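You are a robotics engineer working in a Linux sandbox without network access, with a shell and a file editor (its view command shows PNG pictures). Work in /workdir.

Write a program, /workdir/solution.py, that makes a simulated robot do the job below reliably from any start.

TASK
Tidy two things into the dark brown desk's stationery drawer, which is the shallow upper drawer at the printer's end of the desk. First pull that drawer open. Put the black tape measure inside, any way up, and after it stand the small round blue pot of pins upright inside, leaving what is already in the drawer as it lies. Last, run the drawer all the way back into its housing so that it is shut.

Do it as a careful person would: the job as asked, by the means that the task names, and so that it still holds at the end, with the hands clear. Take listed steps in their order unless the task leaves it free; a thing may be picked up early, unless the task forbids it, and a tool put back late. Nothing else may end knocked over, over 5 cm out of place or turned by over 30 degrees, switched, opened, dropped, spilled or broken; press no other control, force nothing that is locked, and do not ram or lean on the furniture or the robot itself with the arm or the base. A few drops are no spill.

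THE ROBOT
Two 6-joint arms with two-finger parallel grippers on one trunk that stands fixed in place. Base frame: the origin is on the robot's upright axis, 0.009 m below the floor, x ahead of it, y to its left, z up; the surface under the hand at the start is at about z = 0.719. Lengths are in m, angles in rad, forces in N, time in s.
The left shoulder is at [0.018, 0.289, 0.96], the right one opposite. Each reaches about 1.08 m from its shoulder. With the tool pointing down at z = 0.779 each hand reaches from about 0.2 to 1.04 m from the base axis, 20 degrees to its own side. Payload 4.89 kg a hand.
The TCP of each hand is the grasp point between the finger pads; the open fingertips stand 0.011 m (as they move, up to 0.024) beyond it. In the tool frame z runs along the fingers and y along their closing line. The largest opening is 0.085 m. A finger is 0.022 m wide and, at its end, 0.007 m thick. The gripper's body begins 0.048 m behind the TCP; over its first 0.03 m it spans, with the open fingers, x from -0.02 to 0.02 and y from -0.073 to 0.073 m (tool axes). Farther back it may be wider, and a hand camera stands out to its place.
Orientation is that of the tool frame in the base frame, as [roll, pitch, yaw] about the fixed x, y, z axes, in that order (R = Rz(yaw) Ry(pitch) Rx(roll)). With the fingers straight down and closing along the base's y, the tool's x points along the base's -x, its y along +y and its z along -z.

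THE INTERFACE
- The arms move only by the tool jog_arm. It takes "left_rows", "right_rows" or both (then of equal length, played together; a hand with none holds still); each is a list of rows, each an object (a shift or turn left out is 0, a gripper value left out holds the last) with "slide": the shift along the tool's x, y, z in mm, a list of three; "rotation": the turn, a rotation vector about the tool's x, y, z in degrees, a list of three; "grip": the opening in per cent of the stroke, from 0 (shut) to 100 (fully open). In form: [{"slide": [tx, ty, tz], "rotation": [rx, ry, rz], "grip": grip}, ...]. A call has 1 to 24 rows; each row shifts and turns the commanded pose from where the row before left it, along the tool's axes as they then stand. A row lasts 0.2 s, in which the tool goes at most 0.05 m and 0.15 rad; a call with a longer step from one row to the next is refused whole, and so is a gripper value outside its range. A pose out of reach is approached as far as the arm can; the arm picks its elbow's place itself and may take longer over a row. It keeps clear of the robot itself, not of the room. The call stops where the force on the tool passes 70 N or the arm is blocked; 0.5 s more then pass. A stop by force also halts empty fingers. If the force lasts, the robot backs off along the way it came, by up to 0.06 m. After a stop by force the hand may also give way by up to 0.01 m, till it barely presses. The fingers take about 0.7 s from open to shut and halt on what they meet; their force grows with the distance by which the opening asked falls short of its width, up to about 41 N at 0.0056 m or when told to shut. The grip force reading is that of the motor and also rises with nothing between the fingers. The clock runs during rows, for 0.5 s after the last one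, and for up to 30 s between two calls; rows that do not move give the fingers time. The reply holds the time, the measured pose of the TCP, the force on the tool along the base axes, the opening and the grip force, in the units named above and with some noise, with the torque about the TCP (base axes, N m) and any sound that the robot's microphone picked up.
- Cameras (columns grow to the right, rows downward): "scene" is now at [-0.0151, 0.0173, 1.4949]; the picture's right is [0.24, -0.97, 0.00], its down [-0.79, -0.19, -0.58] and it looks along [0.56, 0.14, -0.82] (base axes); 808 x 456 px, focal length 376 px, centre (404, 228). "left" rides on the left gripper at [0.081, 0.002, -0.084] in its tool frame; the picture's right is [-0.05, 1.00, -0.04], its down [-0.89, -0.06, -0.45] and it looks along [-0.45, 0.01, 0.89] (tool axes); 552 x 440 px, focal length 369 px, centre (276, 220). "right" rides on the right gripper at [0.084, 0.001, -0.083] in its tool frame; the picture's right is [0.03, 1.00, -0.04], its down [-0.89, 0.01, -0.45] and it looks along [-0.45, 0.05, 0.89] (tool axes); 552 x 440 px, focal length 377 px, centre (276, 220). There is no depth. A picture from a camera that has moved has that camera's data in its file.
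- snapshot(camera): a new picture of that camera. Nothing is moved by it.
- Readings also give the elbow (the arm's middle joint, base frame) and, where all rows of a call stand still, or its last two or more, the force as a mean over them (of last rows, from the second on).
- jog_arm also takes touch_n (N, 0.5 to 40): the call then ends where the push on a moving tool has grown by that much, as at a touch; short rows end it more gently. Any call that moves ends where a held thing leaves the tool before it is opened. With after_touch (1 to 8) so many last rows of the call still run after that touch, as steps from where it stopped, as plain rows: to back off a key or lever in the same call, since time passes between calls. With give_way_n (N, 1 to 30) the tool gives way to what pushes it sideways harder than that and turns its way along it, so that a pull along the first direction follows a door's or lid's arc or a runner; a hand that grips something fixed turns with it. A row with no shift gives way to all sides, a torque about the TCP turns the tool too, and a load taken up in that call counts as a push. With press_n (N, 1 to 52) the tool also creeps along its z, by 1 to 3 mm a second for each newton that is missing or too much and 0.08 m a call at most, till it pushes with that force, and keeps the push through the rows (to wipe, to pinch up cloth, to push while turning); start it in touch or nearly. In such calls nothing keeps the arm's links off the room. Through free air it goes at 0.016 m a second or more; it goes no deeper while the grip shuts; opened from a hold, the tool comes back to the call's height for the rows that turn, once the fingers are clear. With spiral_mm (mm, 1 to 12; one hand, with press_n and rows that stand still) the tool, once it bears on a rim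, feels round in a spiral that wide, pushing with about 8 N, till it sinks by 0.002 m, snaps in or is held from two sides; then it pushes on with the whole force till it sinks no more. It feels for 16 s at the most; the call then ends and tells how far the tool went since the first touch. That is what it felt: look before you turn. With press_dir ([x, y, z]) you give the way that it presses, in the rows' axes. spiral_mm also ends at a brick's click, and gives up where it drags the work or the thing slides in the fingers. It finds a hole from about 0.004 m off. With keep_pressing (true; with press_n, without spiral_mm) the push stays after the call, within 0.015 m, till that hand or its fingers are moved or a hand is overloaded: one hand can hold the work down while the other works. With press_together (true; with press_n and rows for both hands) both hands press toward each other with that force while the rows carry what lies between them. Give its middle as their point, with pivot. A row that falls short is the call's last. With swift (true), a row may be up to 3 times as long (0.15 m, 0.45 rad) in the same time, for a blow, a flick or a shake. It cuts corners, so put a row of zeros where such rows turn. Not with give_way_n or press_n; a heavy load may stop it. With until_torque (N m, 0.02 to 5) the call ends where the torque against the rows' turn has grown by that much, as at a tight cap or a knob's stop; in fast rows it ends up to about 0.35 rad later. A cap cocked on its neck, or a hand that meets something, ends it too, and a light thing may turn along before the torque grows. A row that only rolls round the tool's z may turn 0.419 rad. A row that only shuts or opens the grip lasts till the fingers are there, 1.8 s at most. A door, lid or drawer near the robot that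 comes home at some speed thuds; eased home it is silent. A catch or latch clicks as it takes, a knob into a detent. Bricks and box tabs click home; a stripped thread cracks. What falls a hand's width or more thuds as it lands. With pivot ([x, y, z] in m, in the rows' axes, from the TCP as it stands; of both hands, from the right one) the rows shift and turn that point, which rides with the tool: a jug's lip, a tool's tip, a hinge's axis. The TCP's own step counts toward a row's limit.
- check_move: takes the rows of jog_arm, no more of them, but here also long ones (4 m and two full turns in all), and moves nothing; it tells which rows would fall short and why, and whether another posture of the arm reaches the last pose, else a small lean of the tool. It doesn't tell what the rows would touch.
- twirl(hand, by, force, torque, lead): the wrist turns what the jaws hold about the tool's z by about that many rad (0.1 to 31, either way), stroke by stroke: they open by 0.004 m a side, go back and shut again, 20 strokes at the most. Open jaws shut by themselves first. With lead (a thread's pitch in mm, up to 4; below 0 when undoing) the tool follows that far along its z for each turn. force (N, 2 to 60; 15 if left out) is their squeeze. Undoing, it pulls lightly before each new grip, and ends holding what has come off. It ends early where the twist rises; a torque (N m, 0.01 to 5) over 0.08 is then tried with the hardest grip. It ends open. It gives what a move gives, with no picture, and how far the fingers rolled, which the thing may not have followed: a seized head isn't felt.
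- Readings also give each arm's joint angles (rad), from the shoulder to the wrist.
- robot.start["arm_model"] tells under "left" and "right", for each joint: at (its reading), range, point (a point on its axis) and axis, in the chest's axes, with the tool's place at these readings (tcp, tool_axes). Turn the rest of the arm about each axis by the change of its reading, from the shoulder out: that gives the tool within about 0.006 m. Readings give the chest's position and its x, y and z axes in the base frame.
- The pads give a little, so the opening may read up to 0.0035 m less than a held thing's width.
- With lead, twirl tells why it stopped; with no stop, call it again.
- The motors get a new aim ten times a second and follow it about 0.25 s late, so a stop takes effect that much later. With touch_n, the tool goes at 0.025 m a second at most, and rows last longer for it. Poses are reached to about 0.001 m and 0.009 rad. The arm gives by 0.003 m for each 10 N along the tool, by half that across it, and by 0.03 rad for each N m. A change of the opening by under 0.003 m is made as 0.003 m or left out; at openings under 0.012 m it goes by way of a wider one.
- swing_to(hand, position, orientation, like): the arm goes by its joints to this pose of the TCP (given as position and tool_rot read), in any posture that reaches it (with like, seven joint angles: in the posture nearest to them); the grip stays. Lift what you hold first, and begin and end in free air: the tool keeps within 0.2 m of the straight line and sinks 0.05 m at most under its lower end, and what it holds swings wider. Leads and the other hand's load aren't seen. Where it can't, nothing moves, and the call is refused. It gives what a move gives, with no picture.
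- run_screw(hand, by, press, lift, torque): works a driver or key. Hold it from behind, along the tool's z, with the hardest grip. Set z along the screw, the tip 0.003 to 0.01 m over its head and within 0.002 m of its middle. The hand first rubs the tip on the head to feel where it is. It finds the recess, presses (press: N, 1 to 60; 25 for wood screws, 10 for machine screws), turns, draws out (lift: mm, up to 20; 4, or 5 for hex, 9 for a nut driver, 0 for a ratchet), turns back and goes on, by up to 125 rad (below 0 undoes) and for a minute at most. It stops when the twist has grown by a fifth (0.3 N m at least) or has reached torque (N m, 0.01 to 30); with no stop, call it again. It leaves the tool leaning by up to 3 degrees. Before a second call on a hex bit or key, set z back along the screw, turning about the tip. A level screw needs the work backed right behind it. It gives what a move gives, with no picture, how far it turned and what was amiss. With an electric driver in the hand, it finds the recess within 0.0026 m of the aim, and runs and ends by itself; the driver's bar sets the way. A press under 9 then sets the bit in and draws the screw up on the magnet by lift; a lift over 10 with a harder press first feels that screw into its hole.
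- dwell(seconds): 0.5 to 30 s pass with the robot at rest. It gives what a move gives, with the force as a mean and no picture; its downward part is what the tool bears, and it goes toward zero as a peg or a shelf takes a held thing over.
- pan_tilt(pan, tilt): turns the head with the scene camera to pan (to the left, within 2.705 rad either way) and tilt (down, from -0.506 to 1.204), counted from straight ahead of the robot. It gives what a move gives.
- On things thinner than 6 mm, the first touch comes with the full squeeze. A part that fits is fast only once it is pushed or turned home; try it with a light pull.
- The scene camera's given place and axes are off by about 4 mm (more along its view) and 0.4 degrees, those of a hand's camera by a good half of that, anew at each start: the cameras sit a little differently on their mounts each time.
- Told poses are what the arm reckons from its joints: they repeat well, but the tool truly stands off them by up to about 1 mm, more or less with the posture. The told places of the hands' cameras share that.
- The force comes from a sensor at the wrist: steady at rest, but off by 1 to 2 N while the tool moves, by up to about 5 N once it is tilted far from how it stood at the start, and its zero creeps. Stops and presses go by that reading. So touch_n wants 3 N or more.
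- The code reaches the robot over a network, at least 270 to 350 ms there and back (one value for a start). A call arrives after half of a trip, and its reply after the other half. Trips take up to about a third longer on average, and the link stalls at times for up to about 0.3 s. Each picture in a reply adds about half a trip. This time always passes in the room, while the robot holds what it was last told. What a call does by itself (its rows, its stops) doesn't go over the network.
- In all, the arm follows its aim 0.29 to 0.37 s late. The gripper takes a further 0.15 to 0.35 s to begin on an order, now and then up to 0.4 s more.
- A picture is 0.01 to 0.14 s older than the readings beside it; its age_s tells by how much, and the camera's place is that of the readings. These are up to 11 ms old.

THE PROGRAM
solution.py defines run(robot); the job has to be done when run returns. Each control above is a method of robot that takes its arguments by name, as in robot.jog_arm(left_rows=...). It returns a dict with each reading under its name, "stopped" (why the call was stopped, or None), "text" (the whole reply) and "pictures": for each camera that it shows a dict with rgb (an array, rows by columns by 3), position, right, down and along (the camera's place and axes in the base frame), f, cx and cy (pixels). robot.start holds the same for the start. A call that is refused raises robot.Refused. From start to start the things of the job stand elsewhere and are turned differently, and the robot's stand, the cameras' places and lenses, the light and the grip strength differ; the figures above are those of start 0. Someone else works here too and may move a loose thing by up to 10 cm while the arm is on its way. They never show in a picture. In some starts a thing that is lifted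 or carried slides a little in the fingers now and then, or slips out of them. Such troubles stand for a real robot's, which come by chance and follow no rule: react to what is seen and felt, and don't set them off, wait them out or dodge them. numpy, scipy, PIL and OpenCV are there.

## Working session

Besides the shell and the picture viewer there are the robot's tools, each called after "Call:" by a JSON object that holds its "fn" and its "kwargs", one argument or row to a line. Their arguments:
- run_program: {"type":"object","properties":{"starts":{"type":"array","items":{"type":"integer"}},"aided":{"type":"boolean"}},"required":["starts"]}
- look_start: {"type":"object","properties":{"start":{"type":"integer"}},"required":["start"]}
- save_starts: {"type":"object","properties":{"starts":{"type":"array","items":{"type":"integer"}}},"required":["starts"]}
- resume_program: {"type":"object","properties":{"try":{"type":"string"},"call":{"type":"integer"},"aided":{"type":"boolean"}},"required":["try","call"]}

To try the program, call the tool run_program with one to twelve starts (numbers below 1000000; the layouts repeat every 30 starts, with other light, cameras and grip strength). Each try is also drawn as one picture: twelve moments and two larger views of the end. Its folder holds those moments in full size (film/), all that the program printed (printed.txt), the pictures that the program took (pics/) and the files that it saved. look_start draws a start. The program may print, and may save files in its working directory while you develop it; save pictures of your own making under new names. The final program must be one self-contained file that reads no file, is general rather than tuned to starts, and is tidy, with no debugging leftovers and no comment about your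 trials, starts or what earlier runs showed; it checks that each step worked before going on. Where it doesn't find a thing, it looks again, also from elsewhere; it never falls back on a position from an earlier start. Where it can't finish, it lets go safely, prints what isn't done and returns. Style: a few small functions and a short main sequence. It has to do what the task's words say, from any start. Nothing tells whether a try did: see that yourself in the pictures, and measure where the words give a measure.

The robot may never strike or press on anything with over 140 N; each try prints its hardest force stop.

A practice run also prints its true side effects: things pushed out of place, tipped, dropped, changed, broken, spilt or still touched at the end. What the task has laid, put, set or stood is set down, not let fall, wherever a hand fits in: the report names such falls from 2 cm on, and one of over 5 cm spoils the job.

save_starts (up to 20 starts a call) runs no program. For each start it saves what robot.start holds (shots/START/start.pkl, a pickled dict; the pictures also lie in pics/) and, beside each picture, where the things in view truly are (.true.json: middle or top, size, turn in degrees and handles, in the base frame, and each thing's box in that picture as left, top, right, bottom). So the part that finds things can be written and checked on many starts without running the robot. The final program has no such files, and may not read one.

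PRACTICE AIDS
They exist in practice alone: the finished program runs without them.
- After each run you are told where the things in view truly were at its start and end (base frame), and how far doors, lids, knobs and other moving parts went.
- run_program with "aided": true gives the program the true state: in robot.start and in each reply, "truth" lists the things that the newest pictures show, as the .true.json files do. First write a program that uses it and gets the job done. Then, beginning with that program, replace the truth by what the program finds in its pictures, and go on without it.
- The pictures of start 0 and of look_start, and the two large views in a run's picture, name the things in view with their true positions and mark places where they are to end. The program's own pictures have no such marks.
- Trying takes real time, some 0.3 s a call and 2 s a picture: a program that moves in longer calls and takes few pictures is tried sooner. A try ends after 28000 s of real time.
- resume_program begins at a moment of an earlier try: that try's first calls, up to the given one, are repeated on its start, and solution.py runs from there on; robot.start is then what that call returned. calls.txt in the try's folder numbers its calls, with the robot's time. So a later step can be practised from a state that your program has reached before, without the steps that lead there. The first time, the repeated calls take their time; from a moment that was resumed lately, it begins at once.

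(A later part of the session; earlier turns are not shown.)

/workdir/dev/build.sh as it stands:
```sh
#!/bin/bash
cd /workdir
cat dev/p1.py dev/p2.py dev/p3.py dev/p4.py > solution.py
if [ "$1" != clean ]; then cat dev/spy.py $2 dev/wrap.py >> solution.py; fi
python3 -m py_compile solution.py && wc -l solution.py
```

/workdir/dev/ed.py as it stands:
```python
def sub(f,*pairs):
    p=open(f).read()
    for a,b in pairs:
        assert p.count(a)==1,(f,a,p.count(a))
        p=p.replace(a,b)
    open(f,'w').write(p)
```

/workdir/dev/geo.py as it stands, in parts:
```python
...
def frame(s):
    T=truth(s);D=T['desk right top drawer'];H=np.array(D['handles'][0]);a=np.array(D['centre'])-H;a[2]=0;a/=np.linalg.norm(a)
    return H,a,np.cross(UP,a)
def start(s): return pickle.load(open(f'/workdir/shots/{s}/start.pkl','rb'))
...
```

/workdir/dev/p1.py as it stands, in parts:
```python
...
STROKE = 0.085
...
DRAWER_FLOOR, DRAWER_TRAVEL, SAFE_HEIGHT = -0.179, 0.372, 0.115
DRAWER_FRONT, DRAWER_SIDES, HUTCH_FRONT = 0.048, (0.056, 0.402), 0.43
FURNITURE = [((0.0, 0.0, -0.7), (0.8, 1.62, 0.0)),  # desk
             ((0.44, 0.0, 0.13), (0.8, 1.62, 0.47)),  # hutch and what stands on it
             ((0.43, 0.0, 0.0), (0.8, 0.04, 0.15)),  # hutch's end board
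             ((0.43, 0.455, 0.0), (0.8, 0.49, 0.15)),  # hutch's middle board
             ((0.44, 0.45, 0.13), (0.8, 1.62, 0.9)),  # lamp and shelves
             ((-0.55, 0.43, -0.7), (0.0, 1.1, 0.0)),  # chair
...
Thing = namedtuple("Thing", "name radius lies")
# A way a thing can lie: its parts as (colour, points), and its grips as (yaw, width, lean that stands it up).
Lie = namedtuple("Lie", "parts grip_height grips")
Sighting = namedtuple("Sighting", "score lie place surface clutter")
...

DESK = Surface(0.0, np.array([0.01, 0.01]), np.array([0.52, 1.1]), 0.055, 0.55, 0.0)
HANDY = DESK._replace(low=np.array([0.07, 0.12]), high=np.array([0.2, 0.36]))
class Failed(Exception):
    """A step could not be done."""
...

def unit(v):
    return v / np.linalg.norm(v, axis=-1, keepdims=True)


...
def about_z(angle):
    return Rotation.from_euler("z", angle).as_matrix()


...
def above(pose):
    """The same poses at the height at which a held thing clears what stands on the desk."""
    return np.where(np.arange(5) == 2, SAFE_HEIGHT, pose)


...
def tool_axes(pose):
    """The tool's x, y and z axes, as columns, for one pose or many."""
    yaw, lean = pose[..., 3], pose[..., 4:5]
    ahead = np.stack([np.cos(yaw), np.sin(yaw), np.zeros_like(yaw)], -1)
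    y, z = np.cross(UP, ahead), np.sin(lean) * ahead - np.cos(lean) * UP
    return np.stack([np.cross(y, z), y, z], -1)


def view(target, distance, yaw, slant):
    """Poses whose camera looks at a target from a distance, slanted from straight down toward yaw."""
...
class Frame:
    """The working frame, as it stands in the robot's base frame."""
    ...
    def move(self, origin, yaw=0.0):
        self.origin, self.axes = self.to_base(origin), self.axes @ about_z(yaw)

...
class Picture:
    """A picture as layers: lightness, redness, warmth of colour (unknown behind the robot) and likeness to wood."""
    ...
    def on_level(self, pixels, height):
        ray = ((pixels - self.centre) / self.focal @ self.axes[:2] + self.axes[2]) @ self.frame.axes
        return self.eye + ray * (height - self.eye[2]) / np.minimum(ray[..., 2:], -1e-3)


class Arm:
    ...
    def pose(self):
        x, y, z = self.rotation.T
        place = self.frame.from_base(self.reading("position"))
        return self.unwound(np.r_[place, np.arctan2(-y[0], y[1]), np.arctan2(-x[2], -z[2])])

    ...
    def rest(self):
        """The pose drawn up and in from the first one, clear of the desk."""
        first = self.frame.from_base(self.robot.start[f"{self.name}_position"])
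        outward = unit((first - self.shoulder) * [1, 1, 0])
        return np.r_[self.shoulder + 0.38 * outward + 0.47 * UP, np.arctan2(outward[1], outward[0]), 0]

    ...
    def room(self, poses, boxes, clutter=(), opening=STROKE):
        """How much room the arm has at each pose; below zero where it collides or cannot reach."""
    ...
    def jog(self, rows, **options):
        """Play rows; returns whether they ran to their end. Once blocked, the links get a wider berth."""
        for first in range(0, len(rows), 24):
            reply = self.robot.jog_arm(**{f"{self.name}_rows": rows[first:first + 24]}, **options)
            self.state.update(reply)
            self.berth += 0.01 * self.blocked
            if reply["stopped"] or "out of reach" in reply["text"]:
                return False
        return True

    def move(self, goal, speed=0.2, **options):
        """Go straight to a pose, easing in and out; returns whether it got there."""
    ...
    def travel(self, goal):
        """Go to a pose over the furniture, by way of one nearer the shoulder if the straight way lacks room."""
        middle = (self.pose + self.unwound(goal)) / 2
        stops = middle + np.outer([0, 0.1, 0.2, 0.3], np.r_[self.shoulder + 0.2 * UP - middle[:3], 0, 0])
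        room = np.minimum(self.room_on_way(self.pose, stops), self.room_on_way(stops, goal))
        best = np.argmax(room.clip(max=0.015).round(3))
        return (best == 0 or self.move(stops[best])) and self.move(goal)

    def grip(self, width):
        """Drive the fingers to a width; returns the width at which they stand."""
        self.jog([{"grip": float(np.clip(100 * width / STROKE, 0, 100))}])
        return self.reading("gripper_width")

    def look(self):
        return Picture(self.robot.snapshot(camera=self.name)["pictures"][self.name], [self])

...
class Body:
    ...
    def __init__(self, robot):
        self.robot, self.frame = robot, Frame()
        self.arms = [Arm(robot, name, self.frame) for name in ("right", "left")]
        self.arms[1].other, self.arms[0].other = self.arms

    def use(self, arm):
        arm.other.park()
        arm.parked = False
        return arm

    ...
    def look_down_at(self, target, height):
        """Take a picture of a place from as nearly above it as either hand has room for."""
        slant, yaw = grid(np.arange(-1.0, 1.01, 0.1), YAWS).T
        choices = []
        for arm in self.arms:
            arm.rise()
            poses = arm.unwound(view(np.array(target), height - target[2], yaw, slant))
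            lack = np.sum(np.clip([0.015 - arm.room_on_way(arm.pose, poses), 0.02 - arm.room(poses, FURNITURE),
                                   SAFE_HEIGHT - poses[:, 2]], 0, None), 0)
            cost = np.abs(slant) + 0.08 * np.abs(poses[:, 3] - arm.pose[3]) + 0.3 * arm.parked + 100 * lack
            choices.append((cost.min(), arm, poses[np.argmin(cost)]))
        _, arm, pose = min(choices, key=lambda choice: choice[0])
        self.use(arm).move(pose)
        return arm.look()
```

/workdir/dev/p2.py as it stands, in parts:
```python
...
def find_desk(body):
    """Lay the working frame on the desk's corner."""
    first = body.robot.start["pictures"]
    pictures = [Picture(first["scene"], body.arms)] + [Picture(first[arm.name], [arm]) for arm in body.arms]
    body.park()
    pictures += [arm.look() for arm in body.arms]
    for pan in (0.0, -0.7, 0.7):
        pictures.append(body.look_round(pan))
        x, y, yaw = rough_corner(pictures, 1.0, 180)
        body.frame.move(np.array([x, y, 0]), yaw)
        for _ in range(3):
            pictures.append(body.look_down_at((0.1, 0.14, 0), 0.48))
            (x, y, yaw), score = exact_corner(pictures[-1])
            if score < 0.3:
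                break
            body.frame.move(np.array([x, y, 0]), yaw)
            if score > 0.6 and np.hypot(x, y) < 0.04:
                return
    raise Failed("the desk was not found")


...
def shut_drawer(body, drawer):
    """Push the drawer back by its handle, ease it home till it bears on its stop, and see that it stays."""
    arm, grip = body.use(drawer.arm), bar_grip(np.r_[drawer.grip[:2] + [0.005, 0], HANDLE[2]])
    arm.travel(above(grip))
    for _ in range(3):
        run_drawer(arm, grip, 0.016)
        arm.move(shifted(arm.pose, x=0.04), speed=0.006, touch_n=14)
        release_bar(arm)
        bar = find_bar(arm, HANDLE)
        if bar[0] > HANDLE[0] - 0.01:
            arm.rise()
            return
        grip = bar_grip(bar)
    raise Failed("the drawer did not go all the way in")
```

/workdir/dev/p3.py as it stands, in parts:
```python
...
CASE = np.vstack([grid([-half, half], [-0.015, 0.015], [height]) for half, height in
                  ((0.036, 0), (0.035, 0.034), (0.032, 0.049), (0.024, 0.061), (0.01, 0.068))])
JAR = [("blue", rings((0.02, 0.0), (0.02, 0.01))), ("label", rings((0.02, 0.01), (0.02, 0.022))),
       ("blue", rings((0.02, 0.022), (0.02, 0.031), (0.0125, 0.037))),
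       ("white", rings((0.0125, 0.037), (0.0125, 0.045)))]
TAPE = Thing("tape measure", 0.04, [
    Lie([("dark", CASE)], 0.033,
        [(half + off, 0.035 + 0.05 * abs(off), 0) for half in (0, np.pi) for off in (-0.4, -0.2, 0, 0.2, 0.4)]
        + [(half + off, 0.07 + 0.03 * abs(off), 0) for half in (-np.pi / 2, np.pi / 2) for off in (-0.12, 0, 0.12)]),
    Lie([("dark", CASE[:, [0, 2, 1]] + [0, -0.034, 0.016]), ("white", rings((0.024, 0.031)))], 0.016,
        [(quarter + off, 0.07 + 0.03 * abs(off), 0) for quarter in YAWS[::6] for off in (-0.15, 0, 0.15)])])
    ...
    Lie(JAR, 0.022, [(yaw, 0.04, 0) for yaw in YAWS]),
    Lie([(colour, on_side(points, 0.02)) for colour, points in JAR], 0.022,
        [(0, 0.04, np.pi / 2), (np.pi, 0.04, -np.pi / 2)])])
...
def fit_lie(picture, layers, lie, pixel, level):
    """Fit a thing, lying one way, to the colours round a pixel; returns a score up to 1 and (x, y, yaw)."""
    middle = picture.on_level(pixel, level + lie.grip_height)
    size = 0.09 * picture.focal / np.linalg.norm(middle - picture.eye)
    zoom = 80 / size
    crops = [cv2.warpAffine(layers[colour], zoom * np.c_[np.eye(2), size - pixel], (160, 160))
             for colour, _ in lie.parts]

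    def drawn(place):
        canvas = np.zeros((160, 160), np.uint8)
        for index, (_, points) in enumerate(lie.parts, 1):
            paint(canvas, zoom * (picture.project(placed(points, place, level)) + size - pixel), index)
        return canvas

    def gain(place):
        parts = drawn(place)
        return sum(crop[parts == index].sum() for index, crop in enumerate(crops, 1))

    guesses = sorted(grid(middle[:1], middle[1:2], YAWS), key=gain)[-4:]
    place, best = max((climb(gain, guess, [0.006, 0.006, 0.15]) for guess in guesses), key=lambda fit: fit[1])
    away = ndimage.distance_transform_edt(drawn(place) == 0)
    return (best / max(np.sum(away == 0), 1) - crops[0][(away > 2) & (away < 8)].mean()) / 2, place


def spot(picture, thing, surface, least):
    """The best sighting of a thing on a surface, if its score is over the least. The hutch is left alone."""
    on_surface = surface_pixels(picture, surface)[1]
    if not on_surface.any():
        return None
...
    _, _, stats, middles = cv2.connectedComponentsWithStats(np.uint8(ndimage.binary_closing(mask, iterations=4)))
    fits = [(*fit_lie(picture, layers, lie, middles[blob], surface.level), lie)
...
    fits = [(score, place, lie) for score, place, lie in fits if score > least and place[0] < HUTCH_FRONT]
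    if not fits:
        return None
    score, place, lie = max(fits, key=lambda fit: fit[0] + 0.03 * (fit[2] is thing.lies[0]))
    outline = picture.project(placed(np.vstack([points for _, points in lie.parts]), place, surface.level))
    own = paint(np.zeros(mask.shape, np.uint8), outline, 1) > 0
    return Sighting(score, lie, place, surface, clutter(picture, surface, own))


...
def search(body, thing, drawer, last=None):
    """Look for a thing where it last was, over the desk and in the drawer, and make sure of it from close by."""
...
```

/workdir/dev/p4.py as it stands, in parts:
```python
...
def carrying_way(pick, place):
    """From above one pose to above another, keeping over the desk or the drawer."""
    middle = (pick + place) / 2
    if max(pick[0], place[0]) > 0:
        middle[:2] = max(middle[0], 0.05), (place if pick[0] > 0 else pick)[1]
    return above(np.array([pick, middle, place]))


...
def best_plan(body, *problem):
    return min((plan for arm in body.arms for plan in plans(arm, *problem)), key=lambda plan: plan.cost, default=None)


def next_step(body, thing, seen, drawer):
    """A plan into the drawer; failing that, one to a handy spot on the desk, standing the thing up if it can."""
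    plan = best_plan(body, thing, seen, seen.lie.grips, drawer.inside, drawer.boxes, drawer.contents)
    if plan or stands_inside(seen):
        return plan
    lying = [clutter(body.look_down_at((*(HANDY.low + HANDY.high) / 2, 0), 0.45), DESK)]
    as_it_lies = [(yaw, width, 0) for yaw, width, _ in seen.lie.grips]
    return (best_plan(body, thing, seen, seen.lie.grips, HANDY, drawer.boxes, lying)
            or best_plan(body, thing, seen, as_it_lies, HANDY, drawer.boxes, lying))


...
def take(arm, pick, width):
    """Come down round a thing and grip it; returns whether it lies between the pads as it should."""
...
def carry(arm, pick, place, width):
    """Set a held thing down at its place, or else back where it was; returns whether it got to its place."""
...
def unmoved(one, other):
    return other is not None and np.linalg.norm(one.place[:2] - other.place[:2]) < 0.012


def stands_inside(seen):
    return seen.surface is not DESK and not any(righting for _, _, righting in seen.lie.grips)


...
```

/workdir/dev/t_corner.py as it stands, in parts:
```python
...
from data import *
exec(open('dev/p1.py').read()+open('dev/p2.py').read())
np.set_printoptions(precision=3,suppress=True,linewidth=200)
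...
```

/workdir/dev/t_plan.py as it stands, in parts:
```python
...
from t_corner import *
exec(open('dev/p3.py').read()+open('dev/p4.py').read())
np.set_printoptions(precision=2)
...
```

View /tmp/m2.png

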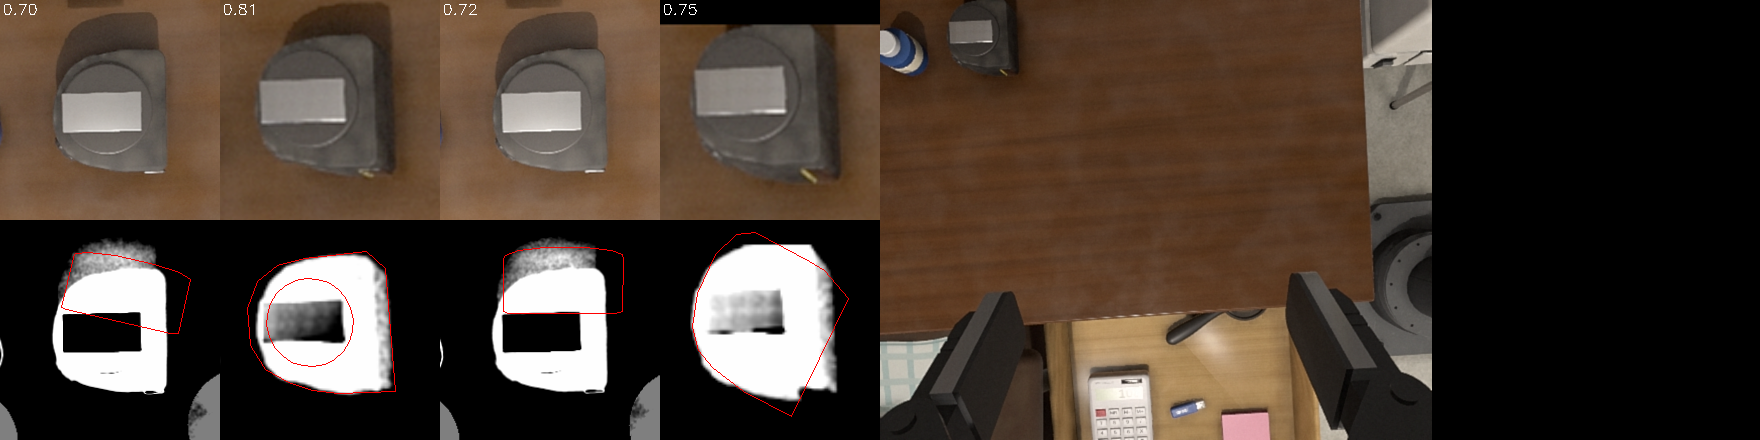

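```bash
cd /workdir && cat > /tmp/e.py <<'E'
import sys; sys.path.insert(0,'dev')
from ed import sub
sub('dev/p2.py',("x=0.04), speed=0.006","x=0.05), speed=0.006"))
sub('dev/p3.py',
('''returns a score up to 1 and (x, y, yaw)."""
    middle = picture.on_level(pixel, level + lie.grip_height)''','''

    Returns the area that it explains, a score up to 1 and (x, y, yaw).
    """
    middle = picture.on_level(pixel, level + 0.028)'''),
("round a pixel; \n","round a pixel.\n"),
("return (best / max","return best, (best / max"),
('''    fits = [(*fit_lie(picture, layers, lie, middles[blob], surface.level), lie)
            for blob in 1 + np.argsort(-stats[1:, 4])[:6] if stats[blob, 4] > 40 for lie in thing.lies]
    fits = [(score, place, lie) for score, place, lie in fits if score > least and place[0] < HUTCH_FRONT]
''','''    fits = [max(((*fit_lie(picture, layers, lie, middles[blob], surface.level), lie) for lie in thing.lies), key=first)
            for blob in 1 + np.argsort(-stats[1:, 4])[:6] if stats[blob, 4] > 40]
    fits = [(score, place, lie) for _, score, place, lie in fits if score > least and place[0] < HUTCH_FRONT]
'''),
("max(fits, key=lambda fit: fit[0] + 0.03 * (fit[2] is thing.lies[0]))","max(fits, key=first)"))
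sub('dev/p1.py',("def unit(v):","def first(values):\n    return values[0]\n\n\ndef unit(v):"),
("min(choices, key=lambda choice: choice[0])","min(choices, key=first)"),
("        for first in range(0, len(rows), 24):","        for done in range(0, len(rows), 24):"),("rows[first:first + 24]","rows[done:done + 24]"),
("        first = self.frame.from_base","        at_start = self.frame.from_base"),("unit((first - self.shoulder)","unit((at_start - self.shoulder)"))
sub('dev/p2.py',('''    first = body.robot.start["pictures"]
    pictures = [Picture(first["scene"], body.arms)] + [Picture(first[arm.name], [arm]) for arm in body.arms]''','''    given = body.robot.start["pictures"]
    pictures = [Picture(given["scene"], body.arms)] + [Picture(given[arm.name], [arm]) for arm in body.arms]'''))
sub('dev/p4.py',("key=lambda plan: plan.cost, default","key=first, default"))
E
python3 /tmp/e.py; python3 dev/t_all.py 014 018 024 | grep -v "drawer True"; sed -i 's/0.055, 0.55, 0.0)/0.055, 0.55, -0.05)/' dev/p1.py;  python3 dev/t_all.py 014 018 024 | grep -v "drawer"
```

```text
FALSE 014_start17/pics/031_left.png tape drawer False 1 look_dow 0.6 [-561.  -76.] -3 1 [-0.22  0.29]
WEAK 014_start17/pics/037_left.png tape desk True 1 look_dow 0.67 [1. 3.] 19 0 [0.34 0.37]
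WEAK 014_start17/pics/081_right.png tape desk True 1 put_away 0.66 [-2.  0.] 1 0 [0.28 0.32]
WEAK 014_start17/pics/099_right.png tape desk True 1 put_away 0.48 [-1.  5.] -37 0 [0.23 0.28]
WEAK 014_start2/pics/041_right.png tape desk True 1 look_dow 0.49 [ 0. 16.] -26 0 [0.38 0.33]
WEAK 014_start2/pics/058_right.png tape desk True 1 look_dow 0.67 [ 4. -3.] 23 0 [0.38 0.31]
WEAK 018_start17/pics/037_left.png tape desk True 1 look_dow 0.67 [-1.  1.] 21 0 [0.34 0.37]
WEAK 018_start17/pics/047_right.png tape desk True 1 put_away 0.69 [-3.  1.] -2 0 [0.33 0.37]
WEAK 018_start17/pics/104_right.png tape desk True 90 look_dow 0.56 [-5.  9.] -87 1 [0.23 0.33]
WEAK 024_start17/pics/037_left.png tape desk True 1 look_dow 0.65 [2. 3.] 18 0 [0.34 0.37]
MISS 024_start17/pics/063_right.png tape desk True 90 look_dow 0.7 [ 25. -13.] 87 0 [0.35 0.41]
MISS 024_start17/pics/068_right.png tape desk True 90 look_dow 0.71 [ 24. -12.] 82 0 [0.35 0.41]
FALSE 024_start23/pics/034_left.png tape drawer False 1 look_dow 0.62 [-526. -323.] -49 1 [-0.23  0.31]
WEAK 024_start23/pics/079_right.png pot  desk True 0 put_away 0.63 [-3.  1.] -75 0 [0.26 0.42]
FALSE 024_start33/pics/034_right.png tape drawer False 1 look_dow 0.56 [-297. -578.] 86 1 [0.01 0.1 ]
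WEAK 024_start88/pics/078_right.png pot  desk True 0 put_away 0.69 [-2.  2.] 15 0 [0.08 0.25]
('desk', 'pot ', 'FALSE') 1 [0.42 0.42 0.42 0.42 0.42] 
('desk', 'pot ', 'up') 75 [0.63 0.78 0.88 0.92 0.95] [2.828 4.38  7.616]
('desk', 'tape', 'FALSE') 27 [0.34  0.376 0.42  0.5   0.71 ] 
('desk', 'tape', 'lying') 20 [0.56  0.747 0.84  0.88  0.88 ] [ 2.118  4.012 10.296]
('desk', 'tape', 'up') 72 [0.48  0.691 0.84  0.92  0.95 ] [ 2.618  4.472 16.   ]
('drawer', 'pot ', 'FALSE') 70 [0.38  0.409 0.43  0.45  0.46 ] 
('drawer', 'pot ', 'up') 29 [0.73  0.806 0.86  0.882 0.89 ] [3.162 4.243 5.   ]
('drawer', 'tape', 'FALSE') 43 [0.4  0.44 0.5  0.54 0.62] 
('drawer', 'tape', 'up') 56 [0.53  0.635 0.82  0.88  0.91 ] [ 3.162  7.28  12.042]
WEAK 014_start17/pics/037_left.png tape desk True 1 look_dow 0.65 [0. 3.] 23 0 [0.34 0.37]
MISS 014_start2/pics/041_right.png tape desk True 1 look_dow 0.32 [-2. 29.] -33 0 [0.38 0.34]
WEAK 014_start2/pics/058_right.png tape desk True 1 look_dow 0.59 [ 6. -1.] 24 0 [0.39 0.31]
WEAK 018_start17/pics/037_left.png tape desk True 1 look_dow 0.63 [2. 4.] 22 0 [0.34 0.37]
WEAK 018_start17/pics/104_right.png tape desk True 90 look_dow 0.55 [-6.  9.] -85 1 [0.23 0.33]
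WEAK 018_start93/pics/094_left.png pot  desk True 0 look_dow 0.88 [-0.  2.] 49 1 [0.38 0.47]
WEAK 024_start167/pics/039_left.png tape desk True 1 look_dow 0.68 [1. 3.] 24 0 [0.33 0.37]
WEAK 024_start17/pics/037_left.png tape desk True 1 look_dow 0.63 [2. 3.] 18 0 [0.34 0.37]
('desk', 'pot ', 'up') 75 [0.71 0.8  0.87 0.92 0.96] [2.236 4.472 7.616]
('desk', 'tape', 'FALSE') 22 [0.32  0.381 0.41  0.5   0.5  ] 
('desk', 'tape', 'lying') 22 [0.55  0.721 0.8   0.89  0.89 ] [ 2.118  3.561 10.817]
('desk', 'tape', 'up') 71 [0.59 0.73 0.85 0.9  0.95] [3.    4.472 7.81 ]
```

```bash
cd /workdir && grep -n "0.55, " dev/p1.py && sed -n '/^def fit_lie/,/^def clutter/p' dev/p3.py && sed -n '/^def search/,$p' dev/p3.py && sed -n '/^def holding/,$p' dev/p4.py
```

```text
34:             ((-0.55, 0.43, -0.7), (0.0, 1.1, 0.0)),  # chair
45:DESK = Surface(0.0, np.array([0.01, 0.01]), np.array([0.52, 1.1]), 0.055, 0.55, -0.05)
def fit_lie(picture, layers, lie, pixel, level):
    """Fit a thing, lying one way, to the colours round a pixel.

    Returns the area that it explains, a score up to 1 and (x, y, yaw).
    """
    middle = picture.on_level(pixel, level + 0.028)
    size = 0.09 * picture.focal / np.linalg.norm(middle - picture.eye)
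    zoom = 80 / size
    crops = [cv2.warpAffine(layers[colour], zoom * np.c_[np.eye(2), size - pixel], (160, 160))
             for colour, _ in lie.parts]

    def drawn(place):
        canvas = np.zeros((160, 160), np.uint8)
        for index, (_, points) in enumerate(lie.parts, 1):
            paint(canvas, zoom * (picture.project(placed(points, place, level)) + size - pixel), index)
        return canvas

    def gain(place):
        parts = drawn(place)
        return sum(crop[parts == index].sum() for index, crop in enumerate(crops, 1))

    guesses = sorted(grid(middle[:1], middle[1:2], YAWS), key=gain)[-4:]
    place, best = max((climb(gain, guess, [0.006, 0.006, 0.15]) for guess in guesses), key=lambda fit: fit[1])
    away = ndimage.distance_transform_edt(drawn(place) == 0)
    return best, (best / max(np.sum(away == 0), 1) - crops[0][(away > 2) & (away < 8)].mean()) / 2, place


def spot(picture, thing, surface, least):
    """The best sighting of a thing on a surface, if its score is over the least. The hutch is left alone."""
    on_surface = surface_pixels(picture, surface)[1]
    if not on_surface.any():
        return None
    layers = colours(picture, surface, on_surface)
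    mask = ndimage.binary_opening((layers[thing.lies[0].parts[0][0]] > 0.5) & on_surface, np.ones((2, 2)))
    _, _, stats, middles = cv2.connectedComponentsWithStats(np.uint8(ndimage.binary_closing(mask, iterations=4)))
    fits = [max(((*fit_lie(picture, layers, lie, middles[blob], surface.level), lie) for lie in thing.lies), key=first)
            for blob in 1 + np.argsort(-stats[1:, 4])[:6] if stats[blob, 4] > 40]
    fits = [(score, place, lie) for _, score, place, lie in fits if score > least and place[0] < HUTCH_FRONT]
    if not fits:
        return None
    score, place, lie = max(fits, key=first)
    outline = picture.project(placed(np.vstack([points for _, points in lie.parts]), place, surface.level))
    own = paint(np.zeros(mask.shape, np.uint8), outline, 1) > 0
    return Sighting(score, lie, place, surface, clutter(picture, surface, own))


def clutter(picture, surface, apart=False):
def search(body, thing, drawer, last=None):
    """Look for a thing where it last was, over the desk and in the drawer, and make sure of it from close by."""
    places = [(0.22, 0.24), (0.22, 0.55), (0.33, 0.12), (0.08, 0.15), (0.1, 0.45), (0.3, 0.75)]
    if last is not None:
        places = [last[:2], *places[:2], drawer.middle, *places[2:], drawer.middle + [0.1, 0]]
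    for height, aside, least in ((0.45, 0.0, 0.7), (0.36, 0.04, 0.62)):
        for place in places:
            surface = DESK if place[0] > 0 else drawer.inside
            picture = body.look_down_at((*place, surface.level), height if surface is DESK else 0.26)
            seen = spot(picture, thing, surface, 0.52)
            if seen:
                seen = spot(body.look_down_at((*seen.place[:2] - aside, surface.level), 0.26), thing, surface, least)
            if seen:
                return seen
    raise Failed(f"the {thing.name} was not found")


def holding(arm):
    return 0.015 < arm.reading("gripper_width") < STROKE - 0.004


def take(arm, pick, width):
    """Come down round a thing and grip it; returns whether it lies between the pads as it should."""
    arm.grip(opening_for(width))
    if arm.move(pick, touch_n=5) and 0.027 < arm.grip(0) < width + 0.008:
        return True
    withdraw(arm, width)
    return False


def withdraw(arm, width):
    arm.grip(opening_for(width))
    arm.move(shifted(arm.pose, z=0.06), speed=0.08)
    arm.rise()
    arm.grip(STROKE)


def bring(arm, place):
    """Bring a held thing to a place and lower it till it bears; returns whether it got there in the hand."""
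    way = *carrying_way(arm.pose, place), shifted(place, z=0.035)
    return (all(arm.move(pose, speed=0.15) and holding(arm) for pose in way)
            and not arm.move(shifted(place, z=-0.02), speed=0.019, touch_n=5) and holding(arm) and not arm.blocked)


def carry(arm, pick, place, width):
    """Set a held thing down at its place, or else back where it was; returns whether it got to its place."""
    arrived = bring(arm, place)
    if not arrived and holding(arm) and not bring(arm, pick) and holding(arm):
        raise Failed(f"the {arm.name} arm is blocked")
    withdraw(arm, width)
    return arrived


def unmoved(one, other):
    return other is not None and np.linalg.norm(one.place[:2] - other.place[:2]) < 0.012


def stands_inside(seen):
    return seen.surface is not DESK and not any(righting for _, _, righting in seen.lie.grips)


def put_away(body, thing, drawer):
    """Move a thing into the drawer, over again if it was moved or slipped, till it is seen to stand there."""
    before, seen = None, search(body, thing, drawer)
    for _ in range(12):
        plan = next_step(body, thing, seen, drawer)
        if not plan:
            break
        _, arm, width, pick, place = plan
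        set_down = (body.use(arm).travel(above(pick))
                    and (unmoved(seen, spot(arm.look(), thing, seen.surface, 0.5)) or unmoved(seen, before))
                    and take(arm, pick, width) and carry(arm, pick, place, width))
        before, seen = seen, search(body, thing, drawer, arm.pose)
        if seen.surface is not DESK:
            drawer.contents.append(seen.clutter)
        if set_down and stands_inside(seen):
            break
    if not stands_inside(seen):
        raise Failed(f"the {thing.name} could not be put in the drawer")
    low, high = seen.place[:2] - thing.radius, seen.place[:2] + thing.radius
    drawer.boxes.append(((*low, DRAWER_FLOOR), (*high, DRAWER_FLOOR + 0.07)))


def let_go(body):
    """Lower whatever a hand still holds till it bears, open the hands and draw them clear."""
    for arm in body.arms:
        if holding(arm):
            arm.move(shifted(arm.pose, z=-0.3), speed=0.025, touch_n=4)
        arm.grip(STROKE)
        arm.rise()


def run(robot):
    body = Body(robot)
    to_do = ["open the drawer", "put the tape measure in", "stand the pot of pins in", "shut the drawer"]
    try:
        find_desk(body)
        drawer = open_drawer(body)
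        to_do.pop(0)
        for thing in (TAPE, POT):
            put_away(body, thing, drawer)
            to_do.pop(0)
        shut_drawer(body, drawer)
        print("Done: both things are in the drawer, and it is shut.")
    except (Failed, robot.Refused) as trouble:
        print(f"Stopped, as {trouble}. Not done: {', '.join(to_do)}.")
        let_go(body)
```

```bash
cd /workdir && cat > /tmp/e.py <<'E'
import sys; sys.path.insert(0,'dev')
from ed import sub
sub('dev/p1.py',
('''# A way a thing can lie: its parts as (colour, points), and its grips as (yaw, width, lean that stands it up).
Lie = namedtuple("Lie", "parts grip_height grips")''',
'''# A way a thing can lie: its parts as (colour, points), and its grips as (yaw, width, lean that stands it up).
Lie = namedtuple("Lie", "odds parts grip_height grips")'''),
("self.robot, self.frame = robot, Frame()","self.robot, self.frame, self.aside = robot, Frame(), np.array([0.02, 0, 0])"),
('''        """Take a picture of a place from as nearly above it as either hand has room for."""
''','''        """Take a picture of a place from as nearly above as either hand has room for, never twice just alike."""
        self.aside = about_z(2.4) @ self.aside
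'''),
("view(np.array(target), height","view(target + self.aside, height"))
sub('dev/p3.py',
('Lie([("dark", CASE)]','Lie(1.0, [("dark", CASE)]'),('Lie([("dark", CASE[','Lie(0.95, [("dark", CASE['),('Lie(JAR','Lie(1.0, JAR'),('Lie([(colour','Lie(0.87, [(colour'),
("return best, (best / max","return lie.odds * best, (best / max"),
("Returns the area that it explains, a score","Returns the area that it explains, weighed by its odds, a score"),
("for height, aside, least in ((0.45, 0.0, 0.7), (0.36, 0.04, 0.62)):","for height, least in ((0.45, 0.7), (0.36, 0.63)):"),
("(*seen.place[:2] - aside, surface.level)","(*seen.place[:2], surface.level)"))
s=open('dev/p4.py').read()
a=s.index('def put_away'); b=s.index('def let_go')
s=s[:a]+'''def transfer(body, thing, seen, before, plan):
    """Carry out a plan, unless a last look shows the thing gone; returns whether it was set down as planned."""
    _, arm, width, pick, place = plan
    return (body.use(arm).travel(above(pick))
            and (unmoved(seen, spot(arm.look(), thing, seen.surface, 0.5)) or unmoved(seen, before))
            and take(arm, pick, width) and carry(arm, pick, place, width))


def put_away(body, thing, drawer):
    """Move a thing into the drawer, over again if it was moved or slipped, till it is seen to stand there."""
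    before, seen = None, search(body, thing, drawer)
    for _ in range(12):
        plan = next_step(body, thing, seen, drawer)
        settled = not plan or transfer(body, thing, seen, before, plan)
        before, seen = seen, search(body, thing, drawer, plan.arm.pose if plan else seen.place)
        if settled and stands_inside(seen):
            low, high = seen.place[:2] - thing.radius, seen.place[:2] + thing.radius
            drawer.boxes.append(((*low, DRAWER_FLOOR), (*high, DRAWER_FLOOR + 0.07)))
            drawer.contents.append(seen.clutter)
            return
    raise Failed(f"the {thing.name} could not be put in the drawer")


'''+s[b:]
open('dev/p4.py','w').write(s)
sub('dev/p4.py',('''    plan = best_plan(body, thing, seen, seen.lie.grips, drawer.inside, drawer.boxes, drawer.contents)
''','''    lying = [*drawer.contents, seen.clutter]
    plan = best_plan(body, thing, seen, seen.lie.grips, drawer.inside, drawer.boxes, lying)
'''))
E
python3 /tmp/e.py; cat > dev/x_drop.py <<'E'


_bring = bring
_dropped = set()
WHERE = 'desk'


def bring(arm, place):
    """practice only: let each thing fall once, tilted"""
    key = round(float(place[2] - DRAWER_FLOOR + 0.008 * tool_axes(place)[2, 2]), 3) == 0.022
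    if key in _dropped: return _bring(arm, place)
    _dropped.add(key)
    rng = np.random.default_rng(int(arm.robot.start['pictures']['scene']['rgb'].sum()) + key)
    way = carrying_way(arm.pose, place); lean = arm.pose[4]
    arm.move(way[0])
    if WHERE == 'desk': goal = np.r_[rng.uniform(0.12, 0.25), rng.uniform(0.2, 0.4), 0.1, way[1][3:]]
    else: goal = np.r_[rng.uniform(-0.2, -0.1), rng.uniform(0.15, 0.3), 0.03, way[2][3:]]; arm.move(way[1])
    arm.move(above(goal))
    tilt = np.array([[*goal[:4], lean + d] for d in (-0.9, 0.9)])
    goal = tilt[np.argmax(arm.room(tilt, FURNITURE))]
    arm.move(goal); arm.grip(STROKE); arm.grip(0)
    return False
E
dev/build.sh spy dev/x_drop.py
```

```text
966 solution.py
```

Call:
{"fn": "run_program", "kwargs": {
  "starts": [4,5,6,7],
  "aided": true
}}

```text
start 4: the program ran to its end; ended at 393 s after 158 calls; force stops 0; side effects: none; picture: runs/027_start4/film.png
truly, at the start (base frame, m): desk right top drawer middle [0.858, -0.21, 0.562], slid to 0.0 (shut 0.0, open 0.38); tape measure middle [0.826, -0.267, 0.748], turned -15.0 degrees; pot of pins middle [0.856, -0.384, 0.737], turned 80.0 degrees; wire spool middle [1.002, -0.028, 0.74], turned -39.0 degrees
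truly, at the end (base frame, m): desk right top drawer middle [0.858, -0.21, 0.562], slid to 0.0 (shut 0.0, open 0.38); tape measure middle [0.971, -0.195, 0.569], turned 167.0 degrees; sticky notes middle [0.708, -0.222, 0.541], turned -108.0 degrees; desk right writing slide middle [0.881, -0.229, 0.666], slid to 0.0 (shut 0.0, open 0.3); calculator middle [0.866, -0.087, 0.546], turned -127.0 degrees; wire spool middle [1.002, -0.028, 0.74], turned -39.0 degrees
truly, parts that move: desk right top drawer slides from 0 (shut) to 380 (open) mm: 0 at the start, 0 to 367.9 on the way, 0 at the end; desk right writing slide slides from 0 (shut) to 300 (open) mm: 0 at the start, 0 to 0 on the way, 0 at the end; desk right file drawer slides from 0 (shut) to 400 (open) mm: 0 at the start, 0 to 0 on the way, 0 at the end; stapler arm turns from 0 (shut) to 9 (open) degrees: -0 at the start, -0 to -0 on the way, -0 at the end; printer power switch turns from 0 (shut) to 18 (open) degrees: -0 at the start, -0 to -0 on the way, -0 at the end
Done: both things are in the drawer, and it is shut. take:1r carry:0 take:1r carry:1 take:1r carry:0 take:1r carry:0 take:1r carry:1 38 pics

start 5: the program ran to its end; ended at 530 s after 154 calls; force stops 0; side effects: phial tipped; phial was dropped, not set down; pot of pins was let fall 6 cm into its place; picture: runs/027_start5/film.png
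truly, at the start (base frame, m): desk right top drawer middle [0.732, -0.247, 0.566], slid to 0.0 (shut 0.0, open 0.38); tape measure middle [0.986, -0.049, 0.753], turned 57.0 degrees; pot of pins middle [0.721, -0.167, 0.742], turned 62.0 degrees; copy holder middle [0.845, -0.542, 1.023], turned -141.0 degrees; desk right writing slide middle [0.75, -0.27, 0.67], slid to 0.0 (shut 0.0, open 0.3); office chair seat middle [0.709, 0.617, 0.753], turned to -0.0 degrees (shut 0.0, open 360.0)
truly, at the end (base frame, m): desk right top drawer middle [0.503, 0.04, 0.566], slid to 0.3666 (shut 0.0, open 0.38); tape measure middle [0.505, 0.001, 0.574], turned 115.0 degrees; pot of pins middle [0.836, -0.147, 0.739], turned 36.0 degrees; wire spool middle [0.975, 0.026, 0.744], turned -51.0 degrees; computer mouse middle [1.026, -0.355, 0.738], turned -68.0 degrees; ruler middle [0.651, -0.156, 0.542], turned -150.0 degrees; felt pen middle [1.128, -0.278, 0.969], turned 129.0 degrees; felt pen middle [1.113, -0.319, 0.971], turned -172.0 degrees; pen cup middle [1.155, -0.313, 0.919], turned -51.0 degrees; felt pen middle [1.171, -0.273, 0.971], turned 69.0 degrees; felt pen middle [1.14, -0.353, 0.971], turned -111.0 degrees; magnifying glass middle [0.523, -0.094, 0.549], turned -139.0 degrees; copy holder middle [0.845, -0.542, 1.023], turned -141.0 degrees
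truly, parts that move: desk right top drawer slides from 0 (shut) to 380 (open) mm: 0 at the start, 0 to 366.6 on the way, 366.6 at the end; desk right writing slide slides from 0 (shut) to 300 (open) mm: 0 at the start, 0 to 0 on the way, 0 at the end; office chair seat turns from 0 (shut) to 360 (open) degrees: -0 at the start, -0 to -0 on the way, -0 at the end; desk right file drawer slides from 0 (shut) to 400 (open) mm: 0 at the start, 0 to 0 on the way, 0 at the end; stapler arm turns from 0 (shut) to 9 (open) degrees: -0 at the start, -0 to -0 on the way, -0 at the end; desk lamp head turns from -20 (shut) to 30 (open) degrees: 0.3 at the start, 0.3 to 0.3 on the way, 0.3 at the end
Stopped, as the pot of pins could not be put in the drawer. Not done: stand the pot of pins in, shut the drawer. take:1r carry:0 take:1r carry:1 take:1r carry:0 46 pics

start 6: the program ran to its end; ended at 317 s after 128 calls; force stops 0; side effects: none; picture: runs/027_start6/film.png
truly, at the start (base frame, m): desk right top drawer middle [0.854, -0.396, 0.565], slid to 0.0 (shut 0.0, open 0.38); tape measure middle [0.944, -0.313, 0.751], turned -23.0 degrees; pot of pins middle [0.851, -0.157, 0.74], turned 23.0 degrees; desk right writing slide middle [0.872, -0.419, 0.669], slid to 0.0 (shut 0.0, open 0.3)
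truly, at the end (base frame, m): desk right top drawer middle [0.854, -0.396, 0.565], slid to -0.0 (shut 0.0, open 0.38); tape measure middle [0.98, -0.393, 0.572], turned -21.0 degrees; pot of pins middle [0.769, -0.47, 0.561], turned 45.0 degrees; desk right writing slide middle [0.872, -0.419, 0.669], slid to 0.0 (shut 0.0, open 0.3); usb stick middle [0.801, -0.365, 0.543], turned -116.0 degrees; calculator middle [0.891, -0.272, 0.549], turned -152.0 degrees; wire spool middle [1.047, -0.232, 0.743], turned -51.0 degrees
truly, parts that move: desk right top drawer slides from 0 (shut) to 380 (open) mm: 0 at the start, 0 to 365.2 on the way, -0 at the end; desk right writing slide slides from 0 (shut) to 300 (open) mm: 0 at the start, 0 to 0 on the way, 0 at the end; desk right file drawer slides from 0 (shut) to 400 (open) mm: 0 at the start, 0 to 0 on the way, 0 at the end; stapler arm turns from 0 (shut) to 9 (open) degrees: -0 at the start, -0 to -0 on the way, -0 at the end
Done: both things are in the drawer, and it is shut. take:1r carry:0 take:1r carry:1 take:1r carry:0 take:1r carry:1 31 pics

start 7: the program ran to its end; ended at 347 s after 137 calls; force stops 0; side effects: none; picture: runs/027_start7/film.png
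truly, at the start (base frame, m): desk right top drawer middle [0.817, -0.242, 0.565], slid to 0.0 (shut 0.0, open 0.38); tape measure middle [0.731, -0.139, 0.752], turned 59.0 degrees; pot of pins middle [0.882, -0.21, 0.741], turned 54.0 degrees; desk right writing slide middle [0.84, -0.261, 0.669], slid to 0.0 (shut 0.0, open 0.3); copy holder middle [0.982, -0.512, 1.023], turned -131.0 degrees
truly, at the end (base frame, m): desk right top drawer middle [0.817, -0.242, 0.565], slid to 0.0 (shut 0.0, open 0.38); tape measure middle [0.786, -0.308, 0.573], turned -120.0 degrees; pot of pins middle [0.931, -0.235, 0.562], turned -53.0 degrees; wire spool middle [0.941, -0.094, 0.743], turned -41.0 degrees; desk right writing slide middle [0.84, -0.261, 0.669], slid to 0.0 (shut 0.0, open 0.3); calculator middle [0.84, -0.12, 0.549], turned -124.0 degrees
truly, parts that move: desk right top drawer slides from 0 (shut) to 380 (open) mm: 0 at the start, 0 to 366.2 on the way, 0 at the end; desk right writing slide slides from 0 (shut) to 300 (open) mm: 0 at the start, 0 to 0 on the way, 0 at the end; desk right file drawer slides from 0 (shut) to 400 (open) mm: 0 at the start, 0 to 0 on the way, 0 at the end; stapler arm turns from 0 (shut) to 9 (open) degrees: -0 at the start, -0 to -0 on the way, -0 at the end
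Done: both things are in the drawer, and it is shut. take:1r carry:0 take:1r carry:1 take:0r take:1r carry:0 take:1r carry:1 33 pics
```

```bash
cd /workdir && python3 dev/rep.py 027
```

```text
027_start4 corr[ 0.07 -0.02  0.11] ex[0.79, 0.86] bar[(0, 0.79), (0, 0.76)] w0.0686 g43 F14/15 tb4
     T.93 T.91 T.81 [T r l0.0 w0.035] <F> T.92 T.9 T.93 [T r l0.0 w0.035] <T> Td.89 Td.91 P.85 P.91 P.86 [T r l0.0 w0.040] <F> P.56 P- P.58 P- P- Pd- P.57 P- P.56L P.82L P.84L [T r l0.5 w0.040] <F> P.56 P.86L P.84L [T r l0.6 w0.040] <T> Pd.78 Pd.79
    !  82.4 r move<bring<carry 9 p[0.9346, -0.131, 0.8298] F[0.4, 0.3, -2.7] w0.032 g43.7 ['stopped right hand out of reach, approached as far as the arm can: row 7 (row 7: joint 3 at its end (1 is at the shoulder); short by 0.027 m and
    !  270.1 r move<bring<bring 12 p[0.5163, -0.0565, 0.6264] F[-1.1, -1.0, 1.6] w0.0396 g43.6 stopped in row 12 (right hand): the arm was blocked (hand on something outside); the commanded pose is now the measured one {'the right wrist
    !  380.4 r move<shut_drawer 24 p[0.6808, -0.0655, 0.6044] F[-0.1, 2.8, -0.4] w0.0696 g43.9 stopped in row 13 (right hand): the force on the tool changed by as much as was asked; the commanded pose now lies on the row's line, as far 
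027_start5 corr[ 0.03 -0.01  0.06] ex[0.92] bar[(1, 0.77)] w0.0696 g33 F14/14 tb2
     T- T.92 T.91 T.91 [T r l-0.5 w0.035] <F> T.91 T.87 T.86 [T r l0.0 w0.035] <T> Td.88 Td.86 P.87 P.94 P.94 [T r l0.0 w0.040] <F> P.58 P.94L P.91L P.86L P.9L P- P.9L P.94L P.9L P.94L P.9L P.89L P.89L P.84L P.9L P.93L P.89L P.94L P.9L P.91L P.89L P.85L P.9L P.92L P.9L P.94L
    !  256.2 r move<travel<transfer 8 p[0.8123, -0.1492, 0.8436] F[-1.4, 1.1, -0.4] w0.0852 g0.1 ["stopped right hand out of reach, approached as far as the arm can: row 3 (row 3: the arm would meet the robot's body; short by 0.006 m an
    !  281.1 r move<travel<transfer 9 p[0.835, -0.1383, 0.8396] F[-1.0, 1.2, -0.3] w0.0852 g0.1 ["stopped right hand out of reach, approached as far as the arm can: row 8 (row 8: the arm would meet the robot's body; short by 0.004 m and
    !  313.4 r move<travel<transfer 8 p[0.8288, -0.1392, 0.8387] F[-1.4, 1.4, 0.1] w0.0852 g0.1 ["stopped right hand out of reach, approached as far as the arm can: row 7 (row 7: the arm would meet the robot's body; short by 0.006 m and
    !  337.6 r move<travel<transfer 8 p[0.8314, -0.1364, 0.8386] F[-1.0, 1.4, -0.3] w0.0852 g0.1 ["stopped right hand out of reach, approached as far as the arm can: row 7 (row 7: the arm would meet the robot's body; short by 0.006 m an
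    !  362.5 r move<travel<transfer 8 p[0.8342, -0.1389, 0.8394] F[-1.2, 1.3, 0.2] w0.0852 g0.0 ["stopped right hand out of reach, approached as far as the arm can: row 7 (row 7: the arm would meet the robot's body; short by 0.005 m and
    !  388.4 r move<travel<transfer 8 p[0.8322, -0.1401, 0.8388] F[-1.4, 1.2, 0.1] w0.0852 g0.2 ["stopped right hand out of reach, approached as far as the arm can: row 7 (row 7: the arm would meet the robot's body; short by 0.003 m and
    !  414.2 r move<travel<transfer 8 p[0.8288, -0.1396, 0.8389] F[-1.3, 1.5, 0.0] w0.0852 g0.1 ["stopped right hand out of reach, approached as far as the arm can: row 7 (row 7: the arm would meet the robot's body; short by 0.006 m and
    !  440.1 r move<travel<transfer 8 p[0.8314, -0.1358, 0.8393] F[-1.0, 1.3, 0.0] w0.0852 g0.1 ["stopped right hand out of reach, approached as far as the arm can: row 7 (row 7: the arm would meet the robot's body; short by 0.007 m and
    !  466.3 r move<travel<transfer 9 p[0.8342, -0.1384, 0.8395] F[-1.4, 1.2, 0.0] w0.0852 g0.0 ["stopped right hand out of reach, approached as far as the arm can: row 8 (row 8: the arm would meet the robot's body; short by 0.004 m and
    !  493.1 r move<travel<transfer 8 p[0.8323, -0.1405, 0.8398] F[-1.1, 1.3, -0.2] w0.0852 g0.0 ["stopped right hand out of reach, approached as far as the arm can: row 7 (row 7: the arm would meet the robot's body; short by 0.004 m an
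    !  518.6 r move<travel<transfer 8 p[0.8301, -0.1405, 0.8384] F[-0.8, 2.0, -0.2] w0.0852 g0.1 ["stopped right hand out of reach, approached as far as the arm can: row 7 (row 7: the arm would meet the robot's body; short by 0.005 m an
    !! Stopped, as the pot of pins could not be put in the drawer. Not done: stand the pot of pins in, shut the drawer.
027_start6 corr[ 0.03 -0.01  0.01] ex[0.79] bar[(0, 0.81), (1, 0.82)] w0.0692 g36 F17/18 tb4
     T.8 T.87 T.85 [T r l0.0 w0.035] <F> T.82 T.87 T.86 [T r l0.0 w0.035] <T> Td.9 Td.93 P- P- P- P.83 P.9 P.85 [T r l0.0 w0.040] <F> P.88L P- P.87L P.91L P.89L [T r l0.5 w0.040] <T> Pd.82 Pd.84
    !  79.3 r move<bring<carry 3 p[0.9421, -0.3138, 0.8332] F[-0.3, -0.3, -0.7] w0.0216 g0.2 stopped in row 3 (right hand): the held thing left the tool; the commanded pose is now the measured one 
    !  304.8 r move<shut_drawer 24 p[0.7088, -0.2185, 0.6074] F[-3.4, 1.3, 0.7] w0.0697 g35.5 stopped in row 15 (right hand): the force on the tool changed by as much as was asked; the commanded pose now lies on the row's line, as far a
027_start7 corr[ 0.03 -0.03  0.07] ex[0.87, 0.75] bar[(-2, 0.82), (-2, 0.77)] w0.0690 g37 F12/12 tb4
     T.83 T.89 T.84 [T r l0.0 w0.035] <F> T.77 T.96 T.83 [T r l0.0 w0.035] <T> Td.83 Td.83 P.86 P.91 P.77 [F r l0.0 w0.040] P.87 P.94 P.86 [T r l0.0 w0.040] <F> P.82L P.86L P.55L P.87L P.84L P.53 [T r l-1.1 w0.040] <T> Pd.88 Pd.88
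    !  334.4 r move<shut_drawer 24 p[0.6444, -0.0915, 0.6068] F[-1.8, -0.5, 0.8] w0.0694 g36.1 stopped in row 11 (right hand): the force on the tool changed by as much as was asked; the commanded pose now lies on the row's line, as far 
```

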